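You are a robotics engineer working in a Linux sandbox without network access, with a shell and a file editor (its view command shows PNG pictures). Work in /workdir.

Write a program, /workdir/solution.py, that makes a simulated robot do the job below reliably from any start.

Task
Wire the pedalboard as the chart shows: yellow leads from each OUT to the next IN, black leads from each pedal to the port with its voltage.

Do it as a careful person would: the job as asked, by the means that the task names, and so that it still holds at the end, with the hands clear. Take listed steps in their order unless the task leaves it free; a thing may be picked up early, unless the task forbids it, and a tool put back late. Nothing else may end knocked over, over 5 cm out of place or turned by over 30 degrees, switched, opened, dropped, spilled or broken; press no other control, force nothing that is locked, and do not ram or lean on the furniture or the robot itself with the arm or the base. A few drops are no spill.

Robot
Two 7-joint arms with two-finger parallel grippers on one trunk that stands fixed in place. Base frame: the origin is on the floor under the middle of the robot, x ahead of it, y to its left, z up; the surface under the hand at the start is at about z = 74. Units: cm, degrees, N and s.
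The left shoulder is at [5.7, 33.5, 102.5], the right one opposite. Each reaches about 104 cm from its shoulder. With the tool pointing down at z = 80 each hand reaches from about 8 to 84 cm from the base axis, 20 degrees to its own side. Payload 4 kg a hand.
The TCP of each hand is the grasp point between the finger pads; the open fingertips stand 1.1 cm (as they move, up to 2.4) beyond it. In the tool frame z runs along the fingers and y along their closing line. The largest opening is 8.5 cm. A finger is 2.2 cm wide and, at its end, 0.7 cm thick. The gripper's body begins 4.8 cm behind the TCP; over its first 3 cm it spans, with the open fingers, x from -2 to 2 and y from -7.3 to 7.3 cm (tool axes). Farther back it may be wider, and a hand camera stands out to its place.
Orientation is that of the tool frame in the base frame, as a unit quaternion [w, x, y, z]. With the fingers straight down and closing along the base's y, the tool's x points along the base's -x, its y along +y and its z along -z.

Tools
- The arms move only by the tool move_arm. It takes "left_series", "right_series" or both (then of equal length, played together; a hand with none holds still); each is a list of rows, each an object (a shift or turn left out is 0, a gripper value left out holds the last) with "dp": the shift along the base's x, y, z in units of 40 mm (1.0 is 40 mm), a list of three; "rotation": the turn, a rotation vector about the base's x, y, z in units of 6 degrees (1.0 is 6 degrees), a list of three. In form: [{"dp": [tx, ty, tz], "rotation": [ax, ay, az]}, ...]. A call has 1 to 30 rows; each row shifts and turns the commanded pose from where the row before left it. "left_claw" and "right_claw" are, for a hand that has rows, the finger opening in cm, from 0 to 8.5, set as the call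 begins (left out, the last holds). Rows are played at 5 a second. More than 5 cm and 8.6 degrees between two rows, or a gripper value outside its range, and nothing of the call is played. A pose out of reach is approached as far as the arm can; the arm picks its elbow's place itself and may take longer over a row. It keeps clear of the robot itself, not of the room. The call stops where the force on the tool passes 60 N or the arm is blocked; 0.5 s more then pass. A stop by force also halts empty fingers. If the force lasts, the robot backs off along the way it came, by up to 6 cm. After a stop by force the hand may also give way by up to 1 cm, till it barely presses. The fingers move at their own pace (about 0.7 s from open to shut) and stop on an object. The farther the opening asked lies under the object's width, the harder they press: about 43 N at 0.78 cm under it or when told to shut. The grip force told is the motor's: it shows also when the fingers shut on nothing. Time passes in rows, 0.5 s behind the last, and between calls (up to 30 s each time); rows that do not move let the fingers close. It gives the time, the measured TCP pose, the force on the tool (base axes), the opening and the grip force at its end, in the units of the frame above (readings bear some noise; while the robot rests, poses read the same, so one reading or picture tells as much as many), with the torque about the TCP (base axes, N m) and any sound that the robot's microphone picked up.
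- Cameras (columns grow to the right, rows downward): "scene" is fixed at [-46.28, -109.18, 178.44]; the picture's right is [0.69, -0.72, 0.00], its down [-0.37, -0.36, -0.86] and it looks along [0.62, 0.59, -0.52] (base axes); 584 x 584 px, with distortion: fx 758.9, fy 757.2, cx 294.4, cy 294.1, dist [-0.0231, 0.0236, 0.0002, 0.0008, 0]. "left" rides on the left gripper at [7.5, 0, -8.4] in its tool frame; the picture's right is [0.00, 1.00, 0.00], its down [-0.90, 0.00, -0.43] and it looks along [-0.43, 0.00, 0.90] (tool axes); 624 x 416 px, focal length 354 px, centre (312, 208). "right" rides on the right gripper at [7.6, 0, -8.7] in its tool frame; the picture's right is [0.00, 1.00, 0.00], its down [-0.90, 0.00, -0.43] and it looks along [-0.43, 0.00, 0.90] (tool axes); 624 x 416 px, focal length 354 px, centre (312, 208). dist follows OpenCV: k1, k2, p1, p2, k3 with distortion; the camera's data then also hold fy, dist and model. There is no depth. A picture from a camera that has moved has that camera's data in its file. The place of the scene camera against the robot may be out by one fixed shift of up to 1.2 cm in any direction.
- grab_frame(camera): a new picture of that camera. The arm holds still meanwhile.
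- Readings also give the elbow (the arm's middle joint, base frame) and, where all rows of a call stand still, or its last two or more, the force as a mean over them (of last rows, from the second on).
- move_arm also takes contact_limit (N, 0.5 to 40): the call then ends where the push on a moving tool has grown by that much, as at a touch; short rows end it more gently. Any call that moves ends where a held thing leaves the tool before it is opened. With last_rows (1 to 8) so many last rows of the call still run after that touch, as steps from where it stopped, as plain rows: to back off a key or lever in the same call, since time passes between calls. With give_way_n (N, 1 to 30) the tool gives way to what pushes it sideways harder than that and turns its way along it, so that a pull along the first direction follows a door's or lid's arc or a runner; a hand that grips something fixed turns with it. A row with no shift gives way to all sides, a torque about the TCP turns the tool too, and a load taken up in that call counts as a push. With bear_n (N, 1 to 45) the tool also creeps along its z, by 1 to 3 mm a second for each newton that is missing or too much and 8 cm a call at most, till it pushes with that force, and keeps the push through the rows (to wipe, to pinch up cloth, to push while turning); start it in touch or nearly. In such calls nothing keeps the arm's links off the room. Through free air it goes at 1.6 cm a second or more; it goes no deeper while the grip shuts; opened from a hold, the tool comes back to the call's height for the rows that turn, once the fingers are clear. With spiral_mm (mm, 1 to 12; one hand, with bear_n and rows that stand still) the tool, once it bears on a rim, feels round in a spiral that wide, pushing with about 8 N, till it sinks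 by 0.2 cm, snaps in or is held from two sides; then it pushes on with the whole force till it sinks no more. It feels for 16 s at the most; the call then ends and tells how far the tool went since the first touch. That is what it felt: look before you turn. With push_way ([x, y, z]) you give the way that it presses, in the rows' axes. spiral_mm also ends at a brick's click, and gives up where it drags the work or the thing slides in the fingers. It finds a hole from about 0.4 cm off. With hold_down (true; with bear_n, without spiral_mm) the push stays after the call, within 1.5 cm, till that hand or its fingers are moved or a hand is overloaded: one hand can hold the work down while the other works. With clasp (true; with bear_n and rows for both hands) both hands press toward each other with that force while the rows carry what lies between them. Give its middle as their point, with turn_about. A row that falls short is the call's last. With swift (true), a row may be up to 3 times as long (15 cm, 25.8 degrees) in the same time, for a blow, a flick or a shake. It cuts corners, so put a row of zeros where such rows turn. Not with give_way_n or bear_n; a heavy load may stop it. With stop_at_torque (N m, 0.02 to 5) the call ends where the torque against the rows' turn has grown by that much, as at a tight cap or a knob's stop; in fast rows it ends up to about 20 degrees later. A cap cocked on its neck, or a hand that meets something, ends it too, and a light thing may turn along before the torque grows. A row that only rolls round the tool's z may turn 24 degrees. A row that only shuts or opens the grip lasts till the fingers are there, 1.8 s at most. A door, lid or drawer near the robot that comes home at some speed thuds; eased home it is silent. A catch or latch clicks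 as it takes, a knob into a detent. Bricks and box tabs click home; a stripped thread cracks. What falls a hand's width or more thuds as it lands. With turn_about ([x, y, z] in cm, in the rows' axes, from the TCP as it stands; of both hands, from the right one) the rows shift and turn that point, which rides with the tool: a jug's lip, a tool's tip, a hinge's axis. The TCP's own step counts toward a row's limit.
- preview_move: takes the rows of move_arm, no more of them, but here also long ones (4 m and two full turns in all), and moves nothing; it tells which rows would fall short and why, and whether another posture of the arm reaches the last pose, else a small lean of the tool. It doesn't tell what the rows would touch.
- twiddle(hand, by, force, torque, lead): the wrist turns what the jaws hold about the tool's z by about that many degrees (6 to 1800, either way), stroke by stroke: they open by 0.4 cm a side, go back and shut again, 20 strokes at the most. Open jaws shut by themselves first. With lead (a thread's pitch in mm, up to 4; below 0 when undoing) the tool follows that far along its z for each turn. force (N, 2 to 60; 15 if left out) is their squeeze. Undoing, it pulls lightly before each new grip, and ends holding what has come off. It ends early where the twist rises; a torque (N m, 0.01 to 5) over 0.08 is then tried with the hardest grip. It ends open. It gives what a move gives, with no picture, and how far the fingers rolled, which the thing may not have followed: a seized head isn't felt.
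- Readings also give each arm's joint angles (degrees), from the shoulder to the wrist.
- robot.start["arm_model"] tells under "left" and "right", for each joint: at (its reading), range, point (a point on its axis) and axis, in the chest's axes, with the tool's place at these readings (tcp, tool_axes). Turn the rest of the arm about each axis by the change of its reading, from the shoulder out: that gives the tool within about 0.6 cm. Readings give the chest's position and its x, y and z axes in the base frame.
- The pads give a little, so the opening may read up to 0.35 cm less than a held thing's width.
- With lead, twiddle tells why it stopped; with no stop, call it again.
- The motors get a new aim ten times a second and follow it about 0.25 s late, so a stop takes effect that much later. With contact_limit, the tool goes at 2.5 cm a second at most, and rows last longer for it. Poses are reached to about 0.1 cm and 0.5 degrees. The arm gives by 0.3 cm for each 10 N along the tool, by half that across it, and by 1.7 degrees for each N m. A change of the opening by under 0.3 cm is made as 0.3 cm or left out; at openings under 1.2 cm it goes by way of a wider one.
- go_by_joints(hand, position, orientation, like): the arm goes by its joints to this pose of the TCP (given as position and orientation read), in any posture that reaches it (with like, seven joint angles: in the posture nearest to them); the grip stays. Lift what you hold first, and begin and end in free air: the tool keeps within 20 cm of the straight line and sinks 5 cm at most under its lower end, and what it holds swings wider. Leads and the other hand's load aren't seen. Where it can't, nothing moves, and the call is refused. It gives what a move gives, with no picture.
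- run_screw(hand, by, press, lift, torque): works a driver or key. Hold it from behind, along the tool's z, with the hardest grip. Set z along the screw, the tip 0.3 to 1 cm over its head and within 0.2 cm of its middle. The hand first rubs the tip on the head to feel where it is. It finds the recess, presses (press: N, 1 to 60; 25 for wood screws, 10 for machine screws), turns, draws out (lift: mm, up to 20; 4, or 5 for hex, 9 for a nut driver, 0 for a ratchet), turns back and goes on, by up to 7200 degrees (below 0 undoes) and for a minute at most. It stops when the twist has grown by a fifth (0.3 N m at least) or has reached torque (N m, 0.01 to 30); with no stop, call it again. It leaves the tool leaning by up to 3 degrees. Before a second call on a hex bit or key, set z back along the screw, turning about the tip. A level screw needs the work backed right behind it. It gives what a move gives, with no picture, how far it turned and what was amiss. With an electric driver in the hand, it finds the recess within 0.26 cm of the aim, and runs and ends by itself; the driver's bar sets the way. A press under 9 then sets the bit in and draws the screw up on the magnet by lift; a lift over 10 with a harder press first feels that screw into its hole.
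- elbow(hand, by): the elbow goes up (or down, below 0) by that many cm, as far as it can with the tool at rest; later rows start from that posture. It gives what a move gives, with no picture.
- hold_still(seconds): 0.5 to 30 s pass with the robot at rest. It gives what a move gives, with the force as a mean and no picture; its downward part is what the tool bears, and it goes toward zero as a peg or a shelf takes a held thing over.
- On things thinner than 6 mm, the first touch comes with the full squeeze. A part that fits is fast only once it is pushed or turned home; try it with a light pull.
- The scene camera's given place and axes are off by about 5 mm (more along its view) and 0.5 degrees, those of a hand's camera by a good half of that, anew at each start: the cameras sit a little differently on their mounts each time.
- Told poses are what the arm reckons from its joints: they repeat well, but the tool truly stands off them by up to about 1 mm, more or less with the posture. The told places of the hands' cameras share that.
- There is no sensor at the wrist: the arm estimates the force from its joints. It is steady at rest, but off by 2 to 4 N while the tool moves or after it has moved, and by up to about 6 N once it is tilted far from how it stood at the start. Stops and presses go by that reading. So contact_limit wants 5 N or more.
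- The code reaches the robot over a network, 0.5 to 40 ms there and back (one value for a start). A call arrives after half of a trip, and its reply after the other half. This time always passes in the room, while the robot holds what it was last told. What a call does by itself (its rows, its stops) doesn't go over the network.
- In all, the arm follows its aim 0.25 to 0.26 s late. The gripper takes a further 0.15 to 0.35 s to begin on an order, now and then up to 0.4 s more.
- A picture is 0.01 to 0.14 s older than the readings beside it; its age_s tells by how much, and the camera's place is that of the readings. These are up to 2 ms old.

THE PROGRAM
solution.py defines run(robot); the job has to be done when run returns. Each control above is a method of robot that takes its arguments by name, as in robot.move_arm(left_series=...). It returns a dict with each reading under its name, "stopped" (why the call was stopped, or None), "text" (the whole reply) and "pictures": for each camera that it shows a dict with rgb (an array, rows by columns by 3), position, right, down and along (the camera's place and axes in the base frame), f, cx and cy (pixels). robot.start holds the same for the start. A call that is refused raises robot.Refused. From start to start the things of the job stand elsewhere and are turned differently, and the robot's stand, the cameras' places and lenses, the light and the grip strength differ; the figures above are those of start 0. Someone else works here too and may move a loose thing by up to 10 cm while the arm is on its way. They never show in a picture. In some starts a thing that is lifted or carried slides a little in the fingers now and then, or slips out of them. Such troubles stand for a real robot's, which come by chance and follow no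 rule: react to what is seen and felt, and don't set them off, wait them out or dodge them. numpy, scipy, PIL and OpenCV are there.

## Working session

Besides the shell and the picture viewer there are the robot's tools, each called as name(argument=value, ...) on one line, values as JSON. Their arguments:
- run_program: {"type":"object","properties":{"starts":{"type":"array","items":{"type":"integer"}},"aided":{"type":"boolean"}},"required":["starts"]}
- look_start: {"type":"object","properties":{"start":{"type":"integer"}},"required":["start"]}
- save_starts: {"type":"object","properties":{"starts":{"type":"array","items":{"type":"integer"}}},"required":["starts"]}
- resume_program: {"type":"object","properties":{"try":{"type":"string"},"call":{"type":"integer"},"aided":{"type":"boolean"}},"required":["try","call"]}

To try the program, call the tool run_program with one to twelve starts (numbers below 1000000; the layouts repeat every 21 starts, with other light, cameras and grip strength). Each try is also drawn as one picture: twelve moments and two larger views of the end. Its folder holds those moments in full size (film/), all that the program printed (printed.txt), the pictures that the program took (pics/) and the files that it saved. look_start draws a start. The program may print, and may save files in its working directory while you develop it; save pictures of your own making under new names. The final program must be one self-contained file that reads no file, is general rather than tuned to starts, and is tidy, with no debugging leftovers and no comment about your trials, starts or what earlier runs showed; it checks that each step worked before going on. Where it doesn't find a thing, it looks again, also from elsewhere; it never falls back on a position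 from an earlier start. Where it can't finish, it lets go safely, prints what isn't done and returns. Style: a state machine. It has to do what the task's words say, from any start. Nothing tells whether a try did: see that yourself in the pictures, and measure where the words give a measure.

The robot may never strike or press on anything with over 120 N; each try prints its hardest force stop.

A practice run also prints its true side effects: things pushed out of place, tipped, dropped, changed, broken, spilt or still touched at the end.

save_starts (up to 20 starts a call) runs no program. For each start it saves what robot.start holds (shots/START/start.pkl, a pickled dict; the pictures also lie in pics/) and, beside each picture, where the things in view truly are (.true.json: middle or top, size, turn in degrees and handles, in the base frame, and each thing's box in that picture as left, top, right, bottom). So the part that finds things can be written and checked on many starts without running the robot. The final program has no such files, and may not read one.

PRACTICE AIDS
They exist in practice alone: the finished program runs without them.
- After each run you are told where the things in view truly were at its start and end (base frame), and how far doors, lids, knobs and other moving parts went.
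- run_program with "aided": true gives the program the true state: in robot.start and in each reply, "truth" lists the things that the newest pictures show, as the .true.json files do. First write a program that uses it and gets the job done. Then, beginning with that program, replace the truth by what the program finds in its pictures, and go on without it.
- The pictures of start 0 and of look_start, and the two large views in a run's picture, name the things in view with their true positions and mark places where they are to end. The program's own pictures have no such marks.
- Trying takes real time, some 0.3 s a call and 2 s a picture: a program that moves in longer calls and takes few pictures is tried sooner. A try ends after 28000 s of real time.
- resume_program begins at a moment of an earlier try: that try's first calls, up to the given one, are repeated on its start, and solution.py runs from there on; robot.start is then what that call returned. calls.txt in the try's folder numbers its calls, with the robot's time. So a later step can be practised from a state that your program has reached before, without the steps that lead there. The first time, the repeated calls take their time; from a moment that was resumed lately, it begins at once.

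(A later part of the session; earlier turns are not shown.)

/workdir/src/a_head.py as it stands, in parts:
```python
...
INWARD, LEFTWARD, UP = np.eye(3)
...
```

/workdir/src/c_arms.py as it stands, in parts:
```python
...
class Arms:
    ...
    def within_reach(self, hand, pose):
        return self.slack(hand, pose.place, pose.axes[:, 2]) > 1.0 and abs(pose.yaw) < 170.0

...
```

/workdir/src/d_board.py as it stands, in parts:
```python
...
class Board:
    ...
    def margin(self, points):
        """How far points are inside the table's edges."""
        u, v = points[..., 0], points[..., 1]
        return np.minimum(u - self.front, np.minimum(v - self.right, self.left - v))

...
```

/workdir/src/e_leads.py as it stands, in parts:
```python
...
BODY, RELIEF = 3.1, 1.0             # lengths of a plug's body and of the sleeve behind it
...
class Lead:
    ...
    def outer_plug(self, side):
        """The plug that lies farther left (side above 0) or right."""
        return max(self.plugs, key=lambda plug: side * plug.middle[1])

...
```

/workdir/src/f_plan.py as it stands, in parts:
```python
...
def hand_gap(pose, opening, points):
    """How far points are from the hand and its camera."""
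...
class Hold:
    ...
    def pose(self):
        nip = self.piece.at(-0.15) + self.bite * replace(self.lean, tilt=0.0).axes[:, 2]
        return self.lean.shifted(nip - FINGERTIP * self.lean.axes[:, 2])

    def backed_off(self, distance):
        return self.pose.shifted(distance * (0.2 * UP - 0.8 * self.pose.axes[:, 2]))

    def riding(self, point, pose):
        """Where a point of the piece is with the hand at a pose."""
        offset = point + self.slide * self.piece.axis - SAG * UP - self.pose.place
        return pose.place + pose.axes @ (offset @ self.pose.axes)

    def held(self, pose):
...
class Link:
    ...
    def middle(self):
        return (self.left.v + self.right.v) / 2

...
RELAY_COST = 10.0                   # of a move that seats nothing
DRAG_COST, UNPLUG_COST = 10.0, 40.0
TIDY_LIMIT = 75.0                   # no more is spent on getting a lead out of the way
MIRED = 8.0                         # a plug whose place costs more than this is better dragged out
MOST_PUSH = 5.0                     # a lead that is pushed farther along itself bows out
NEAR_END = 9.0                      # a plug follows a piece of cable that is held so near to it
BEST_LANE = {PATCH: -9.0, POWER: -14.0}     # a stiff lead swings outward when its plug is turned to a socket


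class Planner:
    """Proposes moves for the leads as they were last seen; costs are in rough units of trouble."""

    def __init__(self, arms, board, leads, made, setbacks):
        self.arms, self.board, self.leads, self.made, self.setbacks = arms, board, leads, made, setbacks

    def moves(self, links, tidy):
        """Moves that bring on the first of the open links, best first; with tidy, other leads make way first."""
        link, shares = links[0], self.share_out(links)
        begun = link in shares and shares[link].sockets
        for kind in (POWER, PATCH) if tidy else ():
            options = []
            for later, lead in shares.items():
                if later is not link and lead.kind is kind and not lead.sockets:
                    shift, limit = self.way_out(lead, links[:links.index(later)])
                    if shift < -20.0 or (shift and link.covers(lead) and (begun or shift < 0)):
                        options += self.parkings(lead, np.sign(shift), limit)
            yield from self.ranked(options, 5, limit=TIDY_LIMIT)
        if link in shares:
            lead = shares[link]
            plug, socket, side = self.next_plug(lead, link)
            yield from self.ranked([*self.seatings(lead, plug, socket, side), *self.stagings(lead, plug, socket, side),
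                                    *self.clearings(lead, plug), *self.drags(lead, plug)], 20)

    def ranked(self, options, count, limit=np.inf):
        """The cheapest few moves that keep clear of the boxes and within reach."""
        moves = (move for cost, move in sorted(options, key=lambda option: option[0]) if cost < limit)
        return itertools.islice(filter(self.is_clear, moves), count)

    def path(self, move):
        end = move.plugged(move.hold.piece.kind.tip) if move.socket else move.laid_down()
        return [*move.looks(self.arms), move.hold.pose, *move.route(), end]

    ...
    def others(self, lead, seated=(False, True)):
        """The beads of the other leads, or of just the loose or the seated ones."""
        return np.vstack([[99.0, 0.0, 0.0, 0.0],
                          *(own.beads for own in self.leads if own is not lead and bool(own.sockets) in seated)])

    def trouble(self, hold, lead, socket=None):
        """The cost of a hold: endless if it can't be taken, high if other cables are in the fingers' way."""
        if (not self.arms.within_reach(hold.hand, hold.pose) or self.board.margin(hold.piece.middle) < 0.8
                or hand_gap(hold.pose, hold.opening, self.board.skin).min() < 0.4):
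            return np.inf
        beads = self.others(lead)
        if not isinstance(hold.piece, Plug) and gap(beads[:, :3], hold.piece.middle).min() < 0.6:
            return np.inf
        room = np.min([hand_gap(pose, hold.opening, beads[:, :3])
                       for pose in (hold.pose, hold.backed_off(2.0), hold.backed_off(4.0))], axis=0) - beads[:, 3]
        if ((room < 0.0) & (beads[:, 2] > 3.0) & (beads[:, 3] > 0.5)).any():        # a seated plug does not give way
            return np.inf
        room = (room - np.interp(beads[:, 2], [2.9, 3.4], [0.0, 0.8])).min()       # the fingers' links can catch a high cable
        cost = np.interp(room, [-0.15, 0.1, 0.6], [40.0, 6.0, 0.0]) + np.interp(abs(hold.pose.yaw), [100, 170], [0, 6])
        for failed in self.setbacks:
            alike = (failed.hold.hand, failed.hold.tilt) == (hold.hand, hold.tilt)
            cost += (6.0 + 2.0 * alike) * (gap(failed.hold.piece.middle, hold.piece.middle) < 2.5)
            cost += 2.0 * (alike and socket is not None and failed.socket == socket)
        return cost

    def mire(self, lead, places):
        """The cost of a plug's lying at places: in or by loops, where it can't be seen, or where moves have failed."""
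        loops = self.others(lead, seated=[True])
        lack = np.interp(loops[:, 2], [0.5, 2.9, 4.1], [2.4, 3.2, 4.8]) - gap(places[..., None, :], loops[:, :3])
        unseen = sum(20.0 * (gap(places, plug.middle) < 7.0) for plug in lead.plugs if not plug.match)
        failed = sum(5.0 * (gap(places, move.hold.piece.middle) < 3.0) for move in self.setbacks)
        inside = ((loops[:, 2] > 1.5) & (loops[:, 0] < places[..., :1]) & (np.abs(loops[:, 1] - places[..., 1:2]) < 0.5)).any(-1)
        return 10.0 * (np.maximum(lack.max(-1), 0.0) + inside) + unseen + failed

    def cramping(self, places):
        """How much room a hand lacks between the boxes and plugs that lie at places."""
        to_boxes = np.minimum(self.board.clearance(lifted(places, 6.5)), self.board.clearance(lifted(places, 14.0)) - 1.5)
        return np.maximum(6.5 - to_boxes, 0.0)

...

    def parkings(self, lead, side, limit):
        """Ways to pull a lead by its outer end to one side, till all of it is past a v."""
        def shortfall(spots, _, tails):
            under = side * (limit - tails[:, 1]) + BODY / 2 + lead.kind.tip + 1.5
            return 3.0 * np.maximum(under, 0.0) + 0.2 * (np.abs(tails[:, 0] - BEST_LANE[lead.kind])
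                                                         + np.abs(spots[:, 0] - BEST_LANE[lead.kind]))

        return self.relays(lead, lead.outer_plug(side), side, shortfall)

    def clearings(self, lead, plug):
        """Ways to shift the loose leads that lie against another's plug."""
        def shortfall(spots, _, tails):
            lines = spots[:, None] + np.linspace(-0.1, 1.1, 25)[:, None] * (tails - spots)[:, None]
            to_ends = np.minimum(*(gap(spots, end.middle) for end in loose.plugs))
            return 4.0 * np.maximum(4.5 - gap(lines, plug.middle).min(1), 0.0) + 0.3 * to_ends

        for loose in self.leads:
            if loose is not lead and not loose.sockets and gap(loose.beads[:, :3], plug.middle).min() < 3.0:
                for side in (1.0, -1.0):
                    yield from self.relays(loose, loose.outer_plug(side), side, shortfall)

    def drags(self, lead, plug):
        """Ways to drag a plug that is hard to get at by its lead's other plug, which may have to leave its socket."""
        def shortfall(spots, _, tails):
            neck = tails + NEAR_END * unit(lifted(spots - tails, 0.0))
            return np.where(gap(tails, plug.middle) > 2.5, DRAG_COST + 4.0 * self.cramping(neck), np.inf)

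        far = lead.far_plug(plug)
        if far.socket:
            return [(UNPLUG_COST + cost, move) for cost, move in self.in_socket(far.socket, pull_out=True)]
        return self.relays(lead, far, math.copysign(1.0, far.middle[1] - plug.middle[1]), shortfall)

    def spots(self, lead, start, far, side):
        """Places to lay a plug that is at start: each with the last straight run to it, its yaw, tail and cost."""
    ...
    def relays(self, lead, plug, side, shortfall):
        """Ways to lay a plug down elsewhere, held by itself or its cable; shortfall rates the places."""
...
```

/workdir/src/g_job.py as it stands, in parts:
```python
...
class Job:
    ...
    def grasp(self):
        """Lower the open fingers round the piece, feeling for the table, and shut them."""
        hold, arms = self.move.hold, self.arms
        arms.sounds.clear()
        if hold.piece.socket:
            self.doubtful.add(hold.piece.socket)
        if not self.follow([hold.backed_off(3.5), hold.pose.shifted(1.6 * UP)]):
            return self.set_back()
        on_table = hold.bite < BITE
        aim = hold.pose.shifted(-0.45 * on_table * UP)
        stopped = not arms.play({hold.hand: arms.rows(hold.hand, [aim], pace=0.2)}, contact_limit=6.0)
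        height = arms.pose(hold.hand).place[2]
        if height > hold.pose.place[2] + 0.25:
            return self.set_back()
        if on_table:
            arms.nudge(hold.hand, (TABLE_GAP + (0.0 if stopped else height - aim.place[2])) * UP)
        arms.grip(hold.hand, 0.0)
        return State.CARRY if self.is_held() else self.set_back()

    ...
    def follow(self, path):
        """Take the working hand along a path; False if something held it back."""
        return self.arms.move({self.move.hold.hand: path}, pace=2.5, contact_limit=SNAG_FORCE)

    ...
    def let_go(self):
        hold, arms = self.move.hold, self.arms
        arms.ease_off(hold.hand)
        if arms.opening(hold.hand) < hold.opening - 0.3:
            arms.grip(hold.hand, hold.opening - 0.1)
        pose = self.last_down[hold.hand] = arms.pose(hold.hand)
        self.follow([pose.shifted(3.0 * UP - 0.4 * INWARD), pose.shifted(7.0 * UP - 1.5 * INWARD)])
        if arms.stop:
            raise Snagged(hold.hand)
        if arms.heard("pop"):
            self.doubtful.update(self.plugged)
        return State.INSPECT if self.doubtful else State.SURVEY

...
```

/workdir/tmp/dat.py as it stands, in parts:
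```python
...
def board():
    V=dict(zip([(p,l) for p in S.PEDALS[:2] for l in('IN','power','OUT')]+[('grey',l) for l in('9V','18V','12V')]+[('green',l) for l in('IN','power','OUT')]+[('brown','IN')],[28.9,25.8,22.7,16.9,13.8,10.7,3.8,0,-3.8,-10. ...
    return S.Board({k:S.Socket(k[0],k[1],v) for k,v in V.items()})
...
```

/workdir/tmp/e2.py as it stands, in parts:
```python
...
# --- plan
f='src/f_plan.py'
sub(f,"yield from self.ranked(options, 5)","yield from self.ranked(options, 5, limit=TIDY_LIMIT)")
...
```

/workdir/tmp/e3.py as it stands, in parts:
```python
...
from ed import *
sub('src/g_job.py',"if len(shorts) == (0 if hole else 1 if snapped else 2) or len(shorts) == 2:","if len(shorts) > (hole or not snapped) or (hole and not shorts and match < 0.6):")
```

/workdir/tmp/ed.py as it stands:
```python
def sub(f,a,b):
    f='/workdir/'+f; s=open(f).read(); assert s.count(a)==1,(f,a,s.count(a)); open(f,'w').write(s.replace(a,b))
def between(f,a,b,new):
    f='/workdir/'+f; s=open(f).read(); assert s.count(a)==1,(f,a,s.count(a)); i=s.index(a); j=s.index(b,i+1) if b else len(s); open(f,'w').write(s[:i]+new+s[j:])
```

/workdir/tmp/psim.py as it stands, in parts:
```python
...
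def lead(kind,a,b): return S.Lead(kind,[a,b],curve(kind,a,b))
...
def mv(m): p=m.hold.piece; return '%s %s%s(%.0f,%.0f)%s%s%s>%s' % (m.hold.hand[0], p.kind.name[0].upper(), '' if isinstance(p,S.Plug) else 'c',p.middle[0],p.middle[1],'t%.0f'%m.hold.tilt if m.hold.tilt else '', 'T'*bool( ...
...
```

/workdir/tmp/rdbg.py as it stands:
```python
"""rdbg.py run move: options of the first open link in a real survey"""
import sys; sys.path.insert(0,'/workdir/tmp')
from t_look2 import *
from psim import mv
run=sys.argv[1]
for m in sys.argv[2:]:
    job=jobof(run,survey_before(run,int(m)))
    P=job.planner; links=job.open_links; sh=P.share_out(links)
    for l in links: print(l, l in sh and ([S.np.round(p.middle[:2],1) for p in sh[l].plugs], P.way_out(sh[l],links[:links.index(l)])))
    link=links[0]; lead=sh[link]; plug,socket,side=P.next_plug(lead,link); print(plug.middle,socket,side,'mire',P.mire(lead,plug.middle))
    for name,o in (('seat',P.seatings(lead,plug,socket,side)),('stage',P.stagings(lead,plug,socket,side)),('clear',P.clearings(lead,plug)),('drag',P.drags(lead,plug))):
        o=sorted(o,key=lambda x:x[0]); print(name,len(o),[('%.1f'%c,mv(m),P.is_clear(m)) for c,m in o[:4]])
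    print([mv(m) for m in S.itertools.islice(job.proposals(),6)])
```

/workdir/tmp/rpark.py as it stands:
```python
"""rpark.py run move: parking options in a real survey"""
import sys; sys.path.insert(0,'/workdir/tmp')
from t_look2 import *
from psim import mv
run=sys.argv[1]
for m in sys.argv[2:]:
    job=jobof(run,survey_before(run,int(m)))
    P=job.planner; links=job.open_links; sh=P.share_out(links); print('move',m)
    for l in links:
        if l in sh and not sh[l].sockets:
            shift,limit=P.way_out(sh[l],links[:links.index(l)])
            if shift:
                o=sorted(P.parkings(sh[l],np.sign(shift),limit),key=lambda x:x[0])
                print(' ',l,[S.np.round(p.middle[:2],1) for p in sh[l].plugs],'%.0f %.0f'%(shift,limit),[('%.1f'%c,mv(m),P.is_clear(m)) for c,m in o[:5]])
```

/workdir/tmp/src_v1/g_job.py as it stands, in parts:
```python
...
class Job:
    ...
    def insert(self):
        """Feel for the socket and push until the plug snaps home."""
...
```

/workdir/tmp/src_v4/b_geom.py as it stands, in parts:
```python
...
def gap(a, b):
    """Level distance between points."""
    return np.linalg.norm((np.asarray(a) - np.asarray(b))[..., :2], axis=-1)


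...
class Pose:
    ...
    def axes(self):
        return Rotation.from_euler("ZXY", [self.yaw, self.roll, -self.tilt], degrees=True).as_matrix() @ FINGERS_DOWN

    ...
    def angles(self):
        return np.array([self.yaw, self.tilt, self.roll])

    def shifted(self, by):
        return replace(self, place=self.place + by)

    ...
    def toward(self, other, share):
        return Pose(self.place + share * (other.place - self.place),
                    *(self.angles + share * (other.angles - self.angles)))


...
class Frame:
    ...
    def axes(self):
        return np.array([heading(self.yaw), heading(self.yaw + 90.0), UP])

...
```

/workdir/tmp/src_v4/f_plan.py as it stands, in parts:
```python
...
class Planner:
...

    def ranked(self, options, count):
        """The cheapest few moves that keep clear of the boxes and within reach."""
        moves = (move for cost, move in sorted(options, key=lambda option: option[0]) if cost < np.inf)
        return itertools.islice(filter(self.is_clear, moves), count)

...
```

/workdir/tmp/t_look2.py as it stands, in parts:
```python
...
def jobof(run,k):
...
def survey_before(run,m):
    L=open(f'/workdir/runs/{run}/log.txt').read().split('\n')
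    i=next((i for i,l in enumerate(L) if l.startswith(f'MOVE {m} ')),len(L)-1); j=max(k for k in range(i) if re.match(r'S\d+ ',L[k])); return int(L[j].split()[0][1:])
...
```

View /workdir/tmp/v.png

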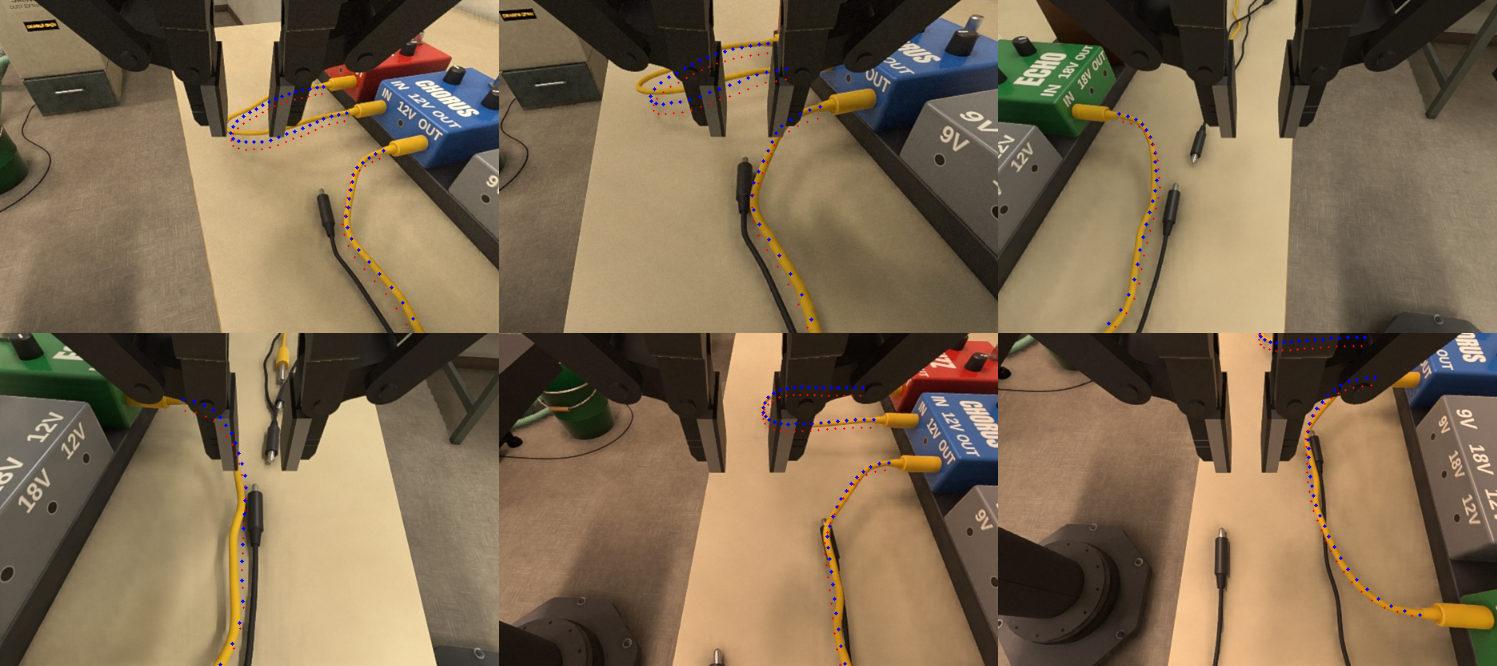

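```bash
cd /workdir; cp -r src tmp/src_v5; cat > tmp/e4.py <<'EOF'
import sys; sys.path.insert(0,'/workdir/tmp')
from ed import *
f='src/f_plan.py'
sub(f,'''TIDY_LIMIT = 75.0                   # no more is spent on getting a lead out of the way
''','''UNDER_COST = 3.0                    # for each cm that a lead is left in the way of a loop
TIDY_LIMIT = 65.0                   # no more is spent on getting it out of the way
''')
sub(f,'''                        options += self.parkings(lead, np.sign(shift), limit)
            yield from self.ranked(options, 5, limit=TIDY_LIMIT)
''','''                        options += [(cost, move) for cost, move in self.parkings(lead, np.sign(shift), limit)
                                    if cost < TIDY_LIMIT + UNDER_COST * abs(shift)]
            yield from self.ranked(options, 5)
''')
sub(f,'''    def ranked(self, options, count, limit=np.inf):''','''    def ranked(self, options, count):''')
sub(f,'''if cost < limit)''','''if cost < np.inf)''')
between(f,'''    def trouble(self, hold, lead, socket=None):''','''    def mire(self''','''    def sidestep(self, hold):
        """How far in front of a hold the fingers come down, to push back a loop that stands over it."""
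        if not hold.piece.socket:
            for step in (0.0, 1.5, 2.5, 3.5):
                if hold.room(self.arches + step * np.append(INWARD, 0.0)).min() > 0.9:
                    return step
        return 0.0

    def trouble(self, hold, lead, socket=None):
        """The cost of a hold: endless if it can't be taken, high if other cables are in the fingers' way."""
        if (not self.arms.within_reach(hold.hand, hold.pose) or self.board.margin(hold.piece.middle) < 0.8
                or hand_gap(hold.pose, hold.opening, self.board.skin).min() < 0.4):
            return np.inf
        beads, step = self.others(lead), self.sidestep(hold)
        if not isinstance(hold.piece, Plug) and gap(beads[:, :3], hold.piece.middle).min() < 0.6:
            return np.inf
        beads[:, 0] += step * is_arched(beads)
        room = hold.room(beads)
        if ((room < 0.0) & (beads[:, 2] > 3.0) & (beads[:, 3] > 0.5)).any():        # a seated plug does not give way
            return np.inf
        room = (room - np.interp(beads[:, 2], [2.9, 3.4], [0.0, 0.8])).min()       # the fingers' links can catch a high cable
        near = [failed for failed in self.setbacks if gap(failed.hold.piece.middle, hold.piece.middle) < 2.5]
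        alike = [failed for failed in self.setbacks if (failed.hold.hand, failed.hold.tilt) == (hold.hand, hold.tilt)
                 and (failed in near or socket and failed.socket == socket)]
        return (np.interp(room, [-0.15, 0.1, 0.6], [40.0, 6.0, 0.0]) + np.interp(abs(hold.pose.yaw), [100, 170], [0, 6])
                + 4.0 * step + 3.5 * len(near) * (len(near) + 1) + 2.0 * len(alike))

''')
sub(f,'''    def backed_off(self, distance):
        return self.pose.shifted(distance * (0.2 * UP - 0.8 * self.pose.axes[:, 2]))
''','''    def backed_off(self, distance):
        return self.pose.shifted(distance * (0.2 * UP - 0.8 * self.pose.axes[:, 2]))

    def room(self, beads):
        """How far the hand keeps from each bead on its way down."""
        return np.min([hand_gap(self.backed_off(distance), self.opening, beads[:, :3])
                       for distance in (0.0, 2.0, 4.0)], axis=0) - beads[:, 3]
''')
sub(f,'''class Planner:
''','''def is_arched(beads):
    """Which beads are cable that stands out high from the sockets, so that fingertips can get under it."""
    return (beads[:, 2] > 2.6) & (beads[:, 0] < -7.0)


class Planner:
''')
sub(f,'''        self.arms, self.board, self.leads, self.made, self.setbacks = arms, board, leads, made, setbacks
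''','''        self.arms, self.board, self.leads, self.made, self.setbacks = arms, board, leads, made, setbacks
        self.arches = np.vstack([NO_BEAD, *(lead.beads[is_arched(lead.beads)] for lead in leads if len(lead.sockets) == 2)])
''')
sub(f,'''        return np.vstack([[99.0, 0.0, 0.0, 0.0],
                          *(own.beads for own in self.leads if own is not lead and bool(own.sockets) in seated)])''',
'''        return np.vstack([NO_BEAD, *(own.beads for own in self.leads if own is not lead and bool(own.sockets) in seated)])''')
sub(f,'''BEST_LANE =''','''NO_BEAD = np.array([99.0, 0.0, 0.0, 0.0])
BEST_LANE =''')
between(f,'''    def parkings(self''','''    def drags(self''','''    def parkings(self, lead, side, limit):
        """Ways to pull a lead by its outer end to one side, till all of it is past a v, or first to free that end."""
        def shortfall(spots, _, tails):
            under = side * (limit - tails[:, 1]) + BODY / 2 + lead.kind.tip + 1.5
            off_lane = np.abs(tails[:, 0] - BEST_LANE[lead.kind]) + np.abs(spots[:, 0] - BEST_LANE[lead.kind])
            helps = (side * (tails[:, 1] - tail.middle[1]) > 1.5) | (self.cramping(spots) < self.cramping(head.middle) - 1.0)
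            return np.where(helps, UNDER_COST * np.maximum(under, 0.0) + 0.2 * off_lane, np.inf)

        head, tail = lead.outer_plug(side), lead.outer_plug(-side)
        return self.relays(lead, head, side, shortfall)

    def clearings(self, lead, plug):
        """Ways to shift the loose leads that lie against a plug, or against the one that it can be dragged by."""
        def shortfall(spots, _, tails):
            lines = spots[:, None] + np.linspace(-0.1, 1.1, 25)[:, None] * (tails - spots)[:, None]
            to_ends = np.minimum(*(gap(spots, own.middle) for own in loose.plugs))
            return (4.0 * np.maximum(4.5 - gap(lines, end.middle).min(1), 0.0) + 0.3 * to_ends
                    + (RELAY_COST + DRAG_COST) * (end is not plug))

        for loose, end in itertools.product(self.leads, lead.plugs):
            if loose is not lead and not (loose.sockets or end.socket) and gap(loose.beads[:, :3], end.middle).min() < 3.0:
                for side in (1.0, -1.0):
                    yield from self.relays(loose, loose.outer_plug(side), side, shortfall)

''')
g='src/g_job.py'
sub(g,'''        if not self.follow([hold.backed_off(3.5), hold.pose.shifted(1.6 * UP)]):
''','''        over, aside = hold.pose.shifted(1.6 * UP), -self.planner.sidestep(hold) * INWARD
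        if not self.follow([hold.backed_off(3.5).shifted(aside), *[over.shifted(aside)] * bool(aside.any()), over]):
''')
sub(g,'''pose.shifted(7.0 * UP - 1.5 * INWARD)])''','''pose.shifted(13.0 * UP - 3.0 * INWARD)])''')
EOF
python3 tmp/e4.py; python3 dev/build.py dev/spy.py; python3 tmp/rdbg.py 020_start62 14 | cut -c1-330; python3 tmp/rdbg.py 020_start58 16 31 | cut -c1-330; python3 tmp/rdbg.py 020_start53 13 | cut -c1-330;  python3 tmp/rpark.py 020_start53 2 3 4 5;  python3 tmp/rpark.py 020_start55 1 2;  python3 tmp/rpark.py 020_start69 1 13 14
```

```text
black lead between grey 18V and green 18V ([array([ -8.6, -53.3]), array([ -2.5, -16.6])], (0.0, None))
yellow lead between green OUT and brown IN ([array([ -7.2, -23.5]), array([ -7.2, -56.2])], (0.0, None))
[ -2.53 -16.63   0.55] grey 18V 1.0 mire 0.0
seat 64 [('inf', 'l B(-3,-17)t12>gre18V', False), ('inf', 'l B(-3,-17)t12>gre18V', False), ('inf', 'l B(-3,-17)t12>gre18V', False), ('inf', 'l B(-3,-17)t12>gre18V', False)]
stage 0 []
clear 313 [('35.8', 'r Y(-7,-23)>(-15,-10)', True), ('36.5', 'r Y(-7,-23)t12>(-15,-10)', True), ('36.5', 'r Y(-7,-23)t-12>(-15,-10)', True), ('36.8', 'r Y(-7,-23)T>(-15,-10)', True)]
drag 29 [('74.8', 'r B(-9,-53)>(-16,-56)', True), ('75.5', 'r B(-9,-53)t12>(-16,-56)', True), ('75.5', 'r B(-9,-53)t-12>(-16,-56)', True), ('75.8', 'r B(-9,-53)T>(-16,-56)', True)]
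['r Y(-7,-23)>(-15,-10)', 'r Y(-7,-23)t12>(-15,-10)', 'r Y(-7,-23)t-12>(-15,-10)', 'r Y(-7,-23)T>(-15,-10)', 'r Y(-7,-23)t24>(-15,-10)', 'r Y(-7,-23)t-24>(-15,-10)']
black lead between red 9V and grey 9V ([array([-10.2,   7.8]), array([-10.4, -28.4])], (0.0, None))
black lead between blue 12V and grey 12V ([array([ -8.4, -51.4]), array([ -6.8, -15.6])], (0.0, None))
black lead between grey 18V and green 18V ([array([-14.7, -55.1]), array([-11.8, -18.5])], (0.0, None))
yellow lead between green OUT and brown IN ([array([-11.5, -54.7]), array([-11.3, -22.1])], (0.0, None))
[-10.19   7.81   0.55] red 9V 1.0 mire 28.487880623337066
seat 64 [('15.0', 'l B(-10,8)t12>red9V', True), ('15.3', 'l B(-10,8)t12>red9V', True), ('15.5', 'l B(-10,8)t12>red9V', True), ('16.1', 'l B(-10,8)t12>red9V', True)]
stage 30 [('28.5', 'l B(-10,8)t12>(-16,25)', True), ('28.5', 'r B(-10,8)t12>(-16,25)', True), ('29.2', 'l B(-10,8)R>(-16,25)', True), ('29.3', 'l B(-10,8)t24>(-16,25)', True)]
clear 481 [('39.9', 'r B(-8,-51)>(-7,-55)', True), ('40.6', 'r B(-8,-51)T>(-7,-55)', True), ('40.6', 'r B(-8,-51)t12>(-7,-55)', True), ('40.6', 'r B(-8,-51)t-12>(-7,-55)', True)]
drag 18 [('70.4', 'r B(-10,-28)>(-9,-58)', True), ('70.6', 'r B(-10,-28)T>(-9,-58)', True), ('71.1', 'r B(-10,-28)t12>(-9,-58)', True), ('71.1', 'r B(-10,-28)t-12>(-9,-58)', True)]
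['l B(-10,8)t12>red9V', 'l B(-10,8)t12>red9V', 'l B(-10,8)t12>red9V', 'l B(-10,8)t12>red9V', 'l B(-10,8)t20>red9V', 'l B(-10,8)t20>red9V']
black lead between red 9V and grey 9V ([array([-10.6,  -4. ]), array([-1.6, 25.5])], (0.0, None))
black lead between blue 12V and grey 12V ([array([-15.8, -47.2]), array([-11.2, -11.4])], (0.0, None))
black lead between grey 18V and green 18V ([array([-14.7, -55.2]), array([-11.6, -18.3])], (0.0, None))
yellow lead between green OUT and brown IN ([array([-11.2, -25.3]), array([ -9.8, -57.8])], (0.0, None))
[-10.63  -3.97   0.55] grey 9V -1.0 mire 32.48905923536752
seat 8 [('14.0', 'r B(-11,-4)t12>gre9V', True), ('15.5', 'l B(-11,-4)t20>gre9V', True), ('15.5', 'r B(-11,-4)t20>gre9V', True), ('15.6', 'l B(-11,-4)t12>gre9V', True)]
stage 28 [('28.4', 'l B(-11,-4)>(-15,-5)', False), ('28.4', 'r B(-11,-4)>(-15,-5)', True), ('29.1', 'l B(-11,-4)t12>(-15,-5)', True), ('29.1', 'r B(-11,-4)t12>(-15,-5)', True)]
clear 0 []
drag 4 [('40.4', 'l B(-2,26)t12>(-16,46)', True), ('41.9', 'l B(-2,26)t20>(-16,46)', True), ('42.4', 'l B(-2,26)t6>(-16,46)', True), ('46.4', 'l B(-2,26)t28>(-16,46)', True)]
['r B(-11,-4)t12>gre9V', 'l B(-11,-4)t20>gre9V', 'r B(-11,-4)t20>gre9V', 'l B(-11,-4)t12>gre9V', 'r B(-11,-4)t6>gre9V', 'r B(-11,-4)>(-15,-5)']
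black lead between red 9V and grey 9V ([array([ -5.3, -30.6]), array([-9.4,  6.5])], (0.0, None))
black lead between blue 12V and grey 12V ([array([-15. , -41.8]), array([-17.7,  -4.8])], (0.0, None))
black lead between grey 18V and green 18V ([array([-14.9, -56. ]), array([ -4.8, -20.5])], (0.0, None))
yellow lead between green OUT and brown IN ([array([-10.5, -54.6]), array([ -7.2, -22.2])], (0.0, None))
[-9.35  6.52  0.55] red 9V 1.0 mire 45.64477562884427
seat 64 [('40.0', 'l B(-9,7)t12>red9V', True), ('40.0', 'l B(-9,7)t12>red9V', True), ('40.1', 'l B(-9,7)t12>red9V', True), ('40.4', 'l B(-9,7)t12>red9V', True)]
stage 84 [('56.0', 'l B(-9,7)>(-16,18)', True), ('56.8', 'l B(-9,7)t12>(-16,18)', True), ('56.8', 'l B(-9,7)t-12>(-16,18)', True), ('56.8', 'r B(-9,7)t12>(-16,18)', True)]
clear 0 []
drag 2 [('31.2', 'r B(-5,-31)R>(-7,-51)', False), ('32.2', 'r B(-5,-31)TR>(-7,-51)', False)]
['l B(-9,7)t12>red9V', 'l B(-9,7)t12>red9V', 'l B(-9,7)t12>red9V', 'l B(-9,7)t12>red9V', 'l B(-9,7)t12>red9V', 'l B(-9,7)t12>red9V']
move 2
  yellow lead between red OUT and blue IN [array([-6.1, 44.9]), array([-4.9, 12.2])] 7 14 [('14.5', 'l Y(-6,45)>(-12,55)', True), ('15.3', 'l Y(-6,45)t12>(-12,55)', True), ('15.3', 'l Y(-6,45)t-12>(-12,55)', True), ('15.5', 'l Y(-6,45)T>(-12,55)', True), ('16.0', 'l Y(-6,45)t24>(-12,55)', True)]
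  black lead between blue 12V and grey 12V [array([ -5.3, -30.6]), array([-9.4,  6.4])] -19 -10 [('18.3', 'r B(-5,-31)R>(-7,-53)', False), ('19.3', 'r B(-5,-31)TR>(-7,-53)', False)]
  yellow lead between green OUT and brown IN [array([-3.8,  2.7]), array([-3.5, 35.3])] -53 -13 [('26.8', 'r Y(-4,3)R>(-10,-54)', True), ('27.8', 'r Y(-4,3)TR>(-10,-54)', True), ('141.2', 'l Y(-4,3)R>(-16,-15)', True), ('142.2', 'l Y(-4,3)TR>(-16,-15)', True), ('194.8', 'l Y(-3,35)>(-7,31)', True)]
move 3
  yellow lead between red OUT and blue IN [array([-11.9,  42.3]), array([-12.8,   9.7])] 9 14 [('11.2', 'l Y(-12,42)>(-9,54)', True), ('11.9', 'l Y(-12,42)t12>(-9,54)', True), ('11.9', 'l Y(-12,42)t-12>(-9,54)', True), ('12.2', 'l Y(-12,42)T>(-9,54)', True), ('12.7', 'l Y(-12,42)t24>(-9,54)', True)]
  black lead between blue 12V and grey 12V [array([ -5.3, -30.6]), array([-9.4,  6.3])] -19 -10 [('23.7', 'r B(-5,-31)R>(-7,-51)', False), ('24.7', 'r B(-5,-31)TR>(-7,-51)', False), ('114.4', 'r Bc(-6,-26)t24>(-13,-30)', True), ('115.8', 'r Bc(-6,-26)t-24T>(-13,-30)', True), ('117.0', 'r Bc(-6,-26)t-34T>(-13,-30)', True)]
move 4
  yellow lead between red OUT and blue IN [array([-11.6,  42.1]), array([-12.2,   9.5])] 9 14 [('12.2', 'l Y(-12,42)>(-10,55)', True), ('12.9', 'l Y(-12,42)t12>(-10,55)', True), ('12.9', 'l Y(-12,42)t-12>(-10,55)', True), ('13.2', 'l Y(-12,42)T>(-10,55)', True), ('13.6', 'l Y(-12,42)t24>(-10,55)', True)]
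  black lead between blue 12V and grey 12V [array([ -5.2, -30.7]), array([-9.4,  6.3])] -19 -10 []
move 5
  black lead between blue 12V and grey 12V [array([ -5.3, -30.6]), array([-9.4,  6.3])] -19 -10 [('119.2', 'l Bc(-6,-26)t-44T>(-13,-30)', True), ('119.2', 'r Bc(-6,-26)t-44T>(-13,-30)', True)]
move 1
  black lead between red 9V and grey 9V [array([-5.6, -0.9]), array([ -9.3, -37.8])] -15 -13 [('19.2', 'r B(-9,-38)t-34>(-12,-54)', True), ('19.6', 'r B(-9,-38)t-24>(-12,-54)', True), ('20.0', 'r B(-9,-38)t-44>(-13,-54)', True), ('20.1', 'r B(-9,-38)R>(-12,-54)', True), ('20.6', 'r B(-9,-38)t24T>(-12,-54)', True)]
  yellow lead between green OUT and brown IN [array([-2.7,  7.1]), array([-2.5, 39.6])] -60 -16 [('201.9', 'l Yc(-2,33)>(-7,29)', True), ('202.4', 'l Yc(-3,31)t12>(-7,27)', True), ('202.8', 'l Yc(-2,33)T>(-7,29)', True), ('202.8', 'l Yc(-2,35)>(-7,31)', True), ('203.2', 'l Yc(-3,31)t-12T>(-7,27)', True)]
move 2
  yellow lead between green OUT and brown IN [array([-2.5, 39.6]), array([-2.7,  7.2])] -60 -16 [('201.8', 'l Yc(-3,33)>(-7,29)', True), ('202.3', 'l Yc(-3,31)t12>(-7,27)', True), ('202.8', 'l Yc(-3,33)T>(-7,29)', True), ('202.8', 'l Yc(-2,35)>(-7,31)', True), ('203.3', 'l Yc(-3,31)t-12T>(-7,27)', True)]
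move 1
  black lead between grey 18V and green 18V [array([-6.1, -1.7]), array([ -6.9, -38.9])] -1 -1 [('15.8', 'l B(-7,-39)t-44T>(-14,-42)', True), ('20.7', 'l Bc(-6,-32)t24>(-12,-34)', False), ('21.7', 'l Bc(-6,-32)t-24T>(-12,-34)', False), ('21.9', 'l Bc(-7,-34)t-34T>(-13,-36)', False), ('23.1', 'l Bc(-7,-34)t-44T>(-13,-36)', False)]
  yellow lead between green OUT and brown IN [array([-2.5, 18.3]), array([-3.3, 50.8])] -59 -4 [('193.0', 'l Yc(-3,45)>(-8,40)', True), ('194.0', 'l Yc(-3,45)T>(-8,40)', True), ('194.0', 'l Yc(-3,47)>(-8,42)', True), ('194.5', 'l Yc(-3,45)t12>(-8,40)', True), ('194.9', 'l Yc(-3,43)t24>(-8,38)', True)]
move 13
  yellow lead between green OUT and brown IN [array([-2.5, 18.2]), array([-3.2, 50.7])] 13 27 [('50.4', 'l Y(-3,51)>(-10,63)', True), ('51.1', 'l Y(-3,51)t12>(-10,63)', True), ('51.1', 'l Y(-3,51)t-12>(-10,63)', True), ('51.4', 'l Y(-3,51)T>(-10,63)', True), ('51.8', 'l Y(-3,51)t-24>(-10,63)', True)]
move 14
  yellow lead between green OUT and brown IN [array([-4.3, 31.2]), array([-10.4,  63. ])] 0 27 [('62.2', 'l Y(-10,63)>(-16,63)', True), ('63.0', 'l Y(-10,63)t12>(-16,63)', True), ('63.0', 'l Y(-10,63)t-12>(-16,63)', True), ('63.2', 'l Y(-10,63)T>(-16,63)', True), ('63.7', 'l Y(-10,63)t24>(-16,63)', True)]
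```

```bash
cd /workdir; cat > tmp/t_clear.py <<'EOF'
import sys; sys.path.insert(0,'/workdir/tmp')
from t_look2 import *
from psim import mv
job=jobof('020_start53',survey_before('020_start53',2)); P=job.planner
lead=next(l for l in P.leads if any(S.gap(p.middle,[-5.3,-30.6,0])<1 for p in l.plugs))
c,m=min(P.parkings(lead,-1,-10),key=lambda x:x[0]); print(mv(m),m.hold.roll,m.stations)
path=P.path(m)
for a,b in zip(path,path[1:]):
    print(a.place.round(1),a.angles.round(),[(round(float(S.hand_gap(a.toward(b,s),m.hold.opening,job.board.skin).min()),2),bool(job.arms.within_reach('right',a.toward(b,s)))) for s in (0,.25,.5,.75,1)])
print(job.board.boxes[-4:])
EOF
python3 tmp/t_clear.py
```

```text
r B(-5,-31)R>(-7,-51) 10.0 [(array([ -7.3, -42.6,   6.5]), np.float64(-88.39347628040929)), (array([ -7.3 , -51.16,   6.5 ]), np.float64(-88.39347628040929))]
[-14.3 -31.9  14.4] [-81.   0.  10.] [(11.96, True), (9.97, True), (7.74, True), (5.25, True), (2.4, True)]
[ -6.7 -30.7   9.6] [-81.   0.  10.] [(2.4, True), (1.37, True), (0.77, True), (0.59, True), (0.41, True)]
[ -5.7 -30.5   2.7] [-81.   0.  10.] [(0.41, True), (0.26, True), (0.42, True), (0.3, True), (0.92, True)]
[ -5.7 -30.5   8.7] [-81.   0.  10.] [(0.92, True), (1.16, True), (1.51, True), (3.66, True), (4.83, True)]
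[ -7.3 -42.5   8.8] [-88.   0.   0.] [(4.83, True), (5.41, True), (6.44, True), (7.8, True), (9.38, True)]
[ -7.3 -51.    8.8] [-88.   0.   0.] [(9.38, True), (9.18, True), (9.1, True), (9.1, True), (9.11, True)]
[[[  0.   -33.76   2.2 ]
  [ 11.   -19.16  14.6 ]]

 [[ -1.7  -32.46   3.5 ]
  [  0.   -27.06   5.7 ]]

 [[ -0.4  -35.16   0.4 ]
  [ 13.    33.93   2.2 ]]

 [[  3.5  -37.76   0.  ]
  [  9.    36.53   0.8 ]]]
```

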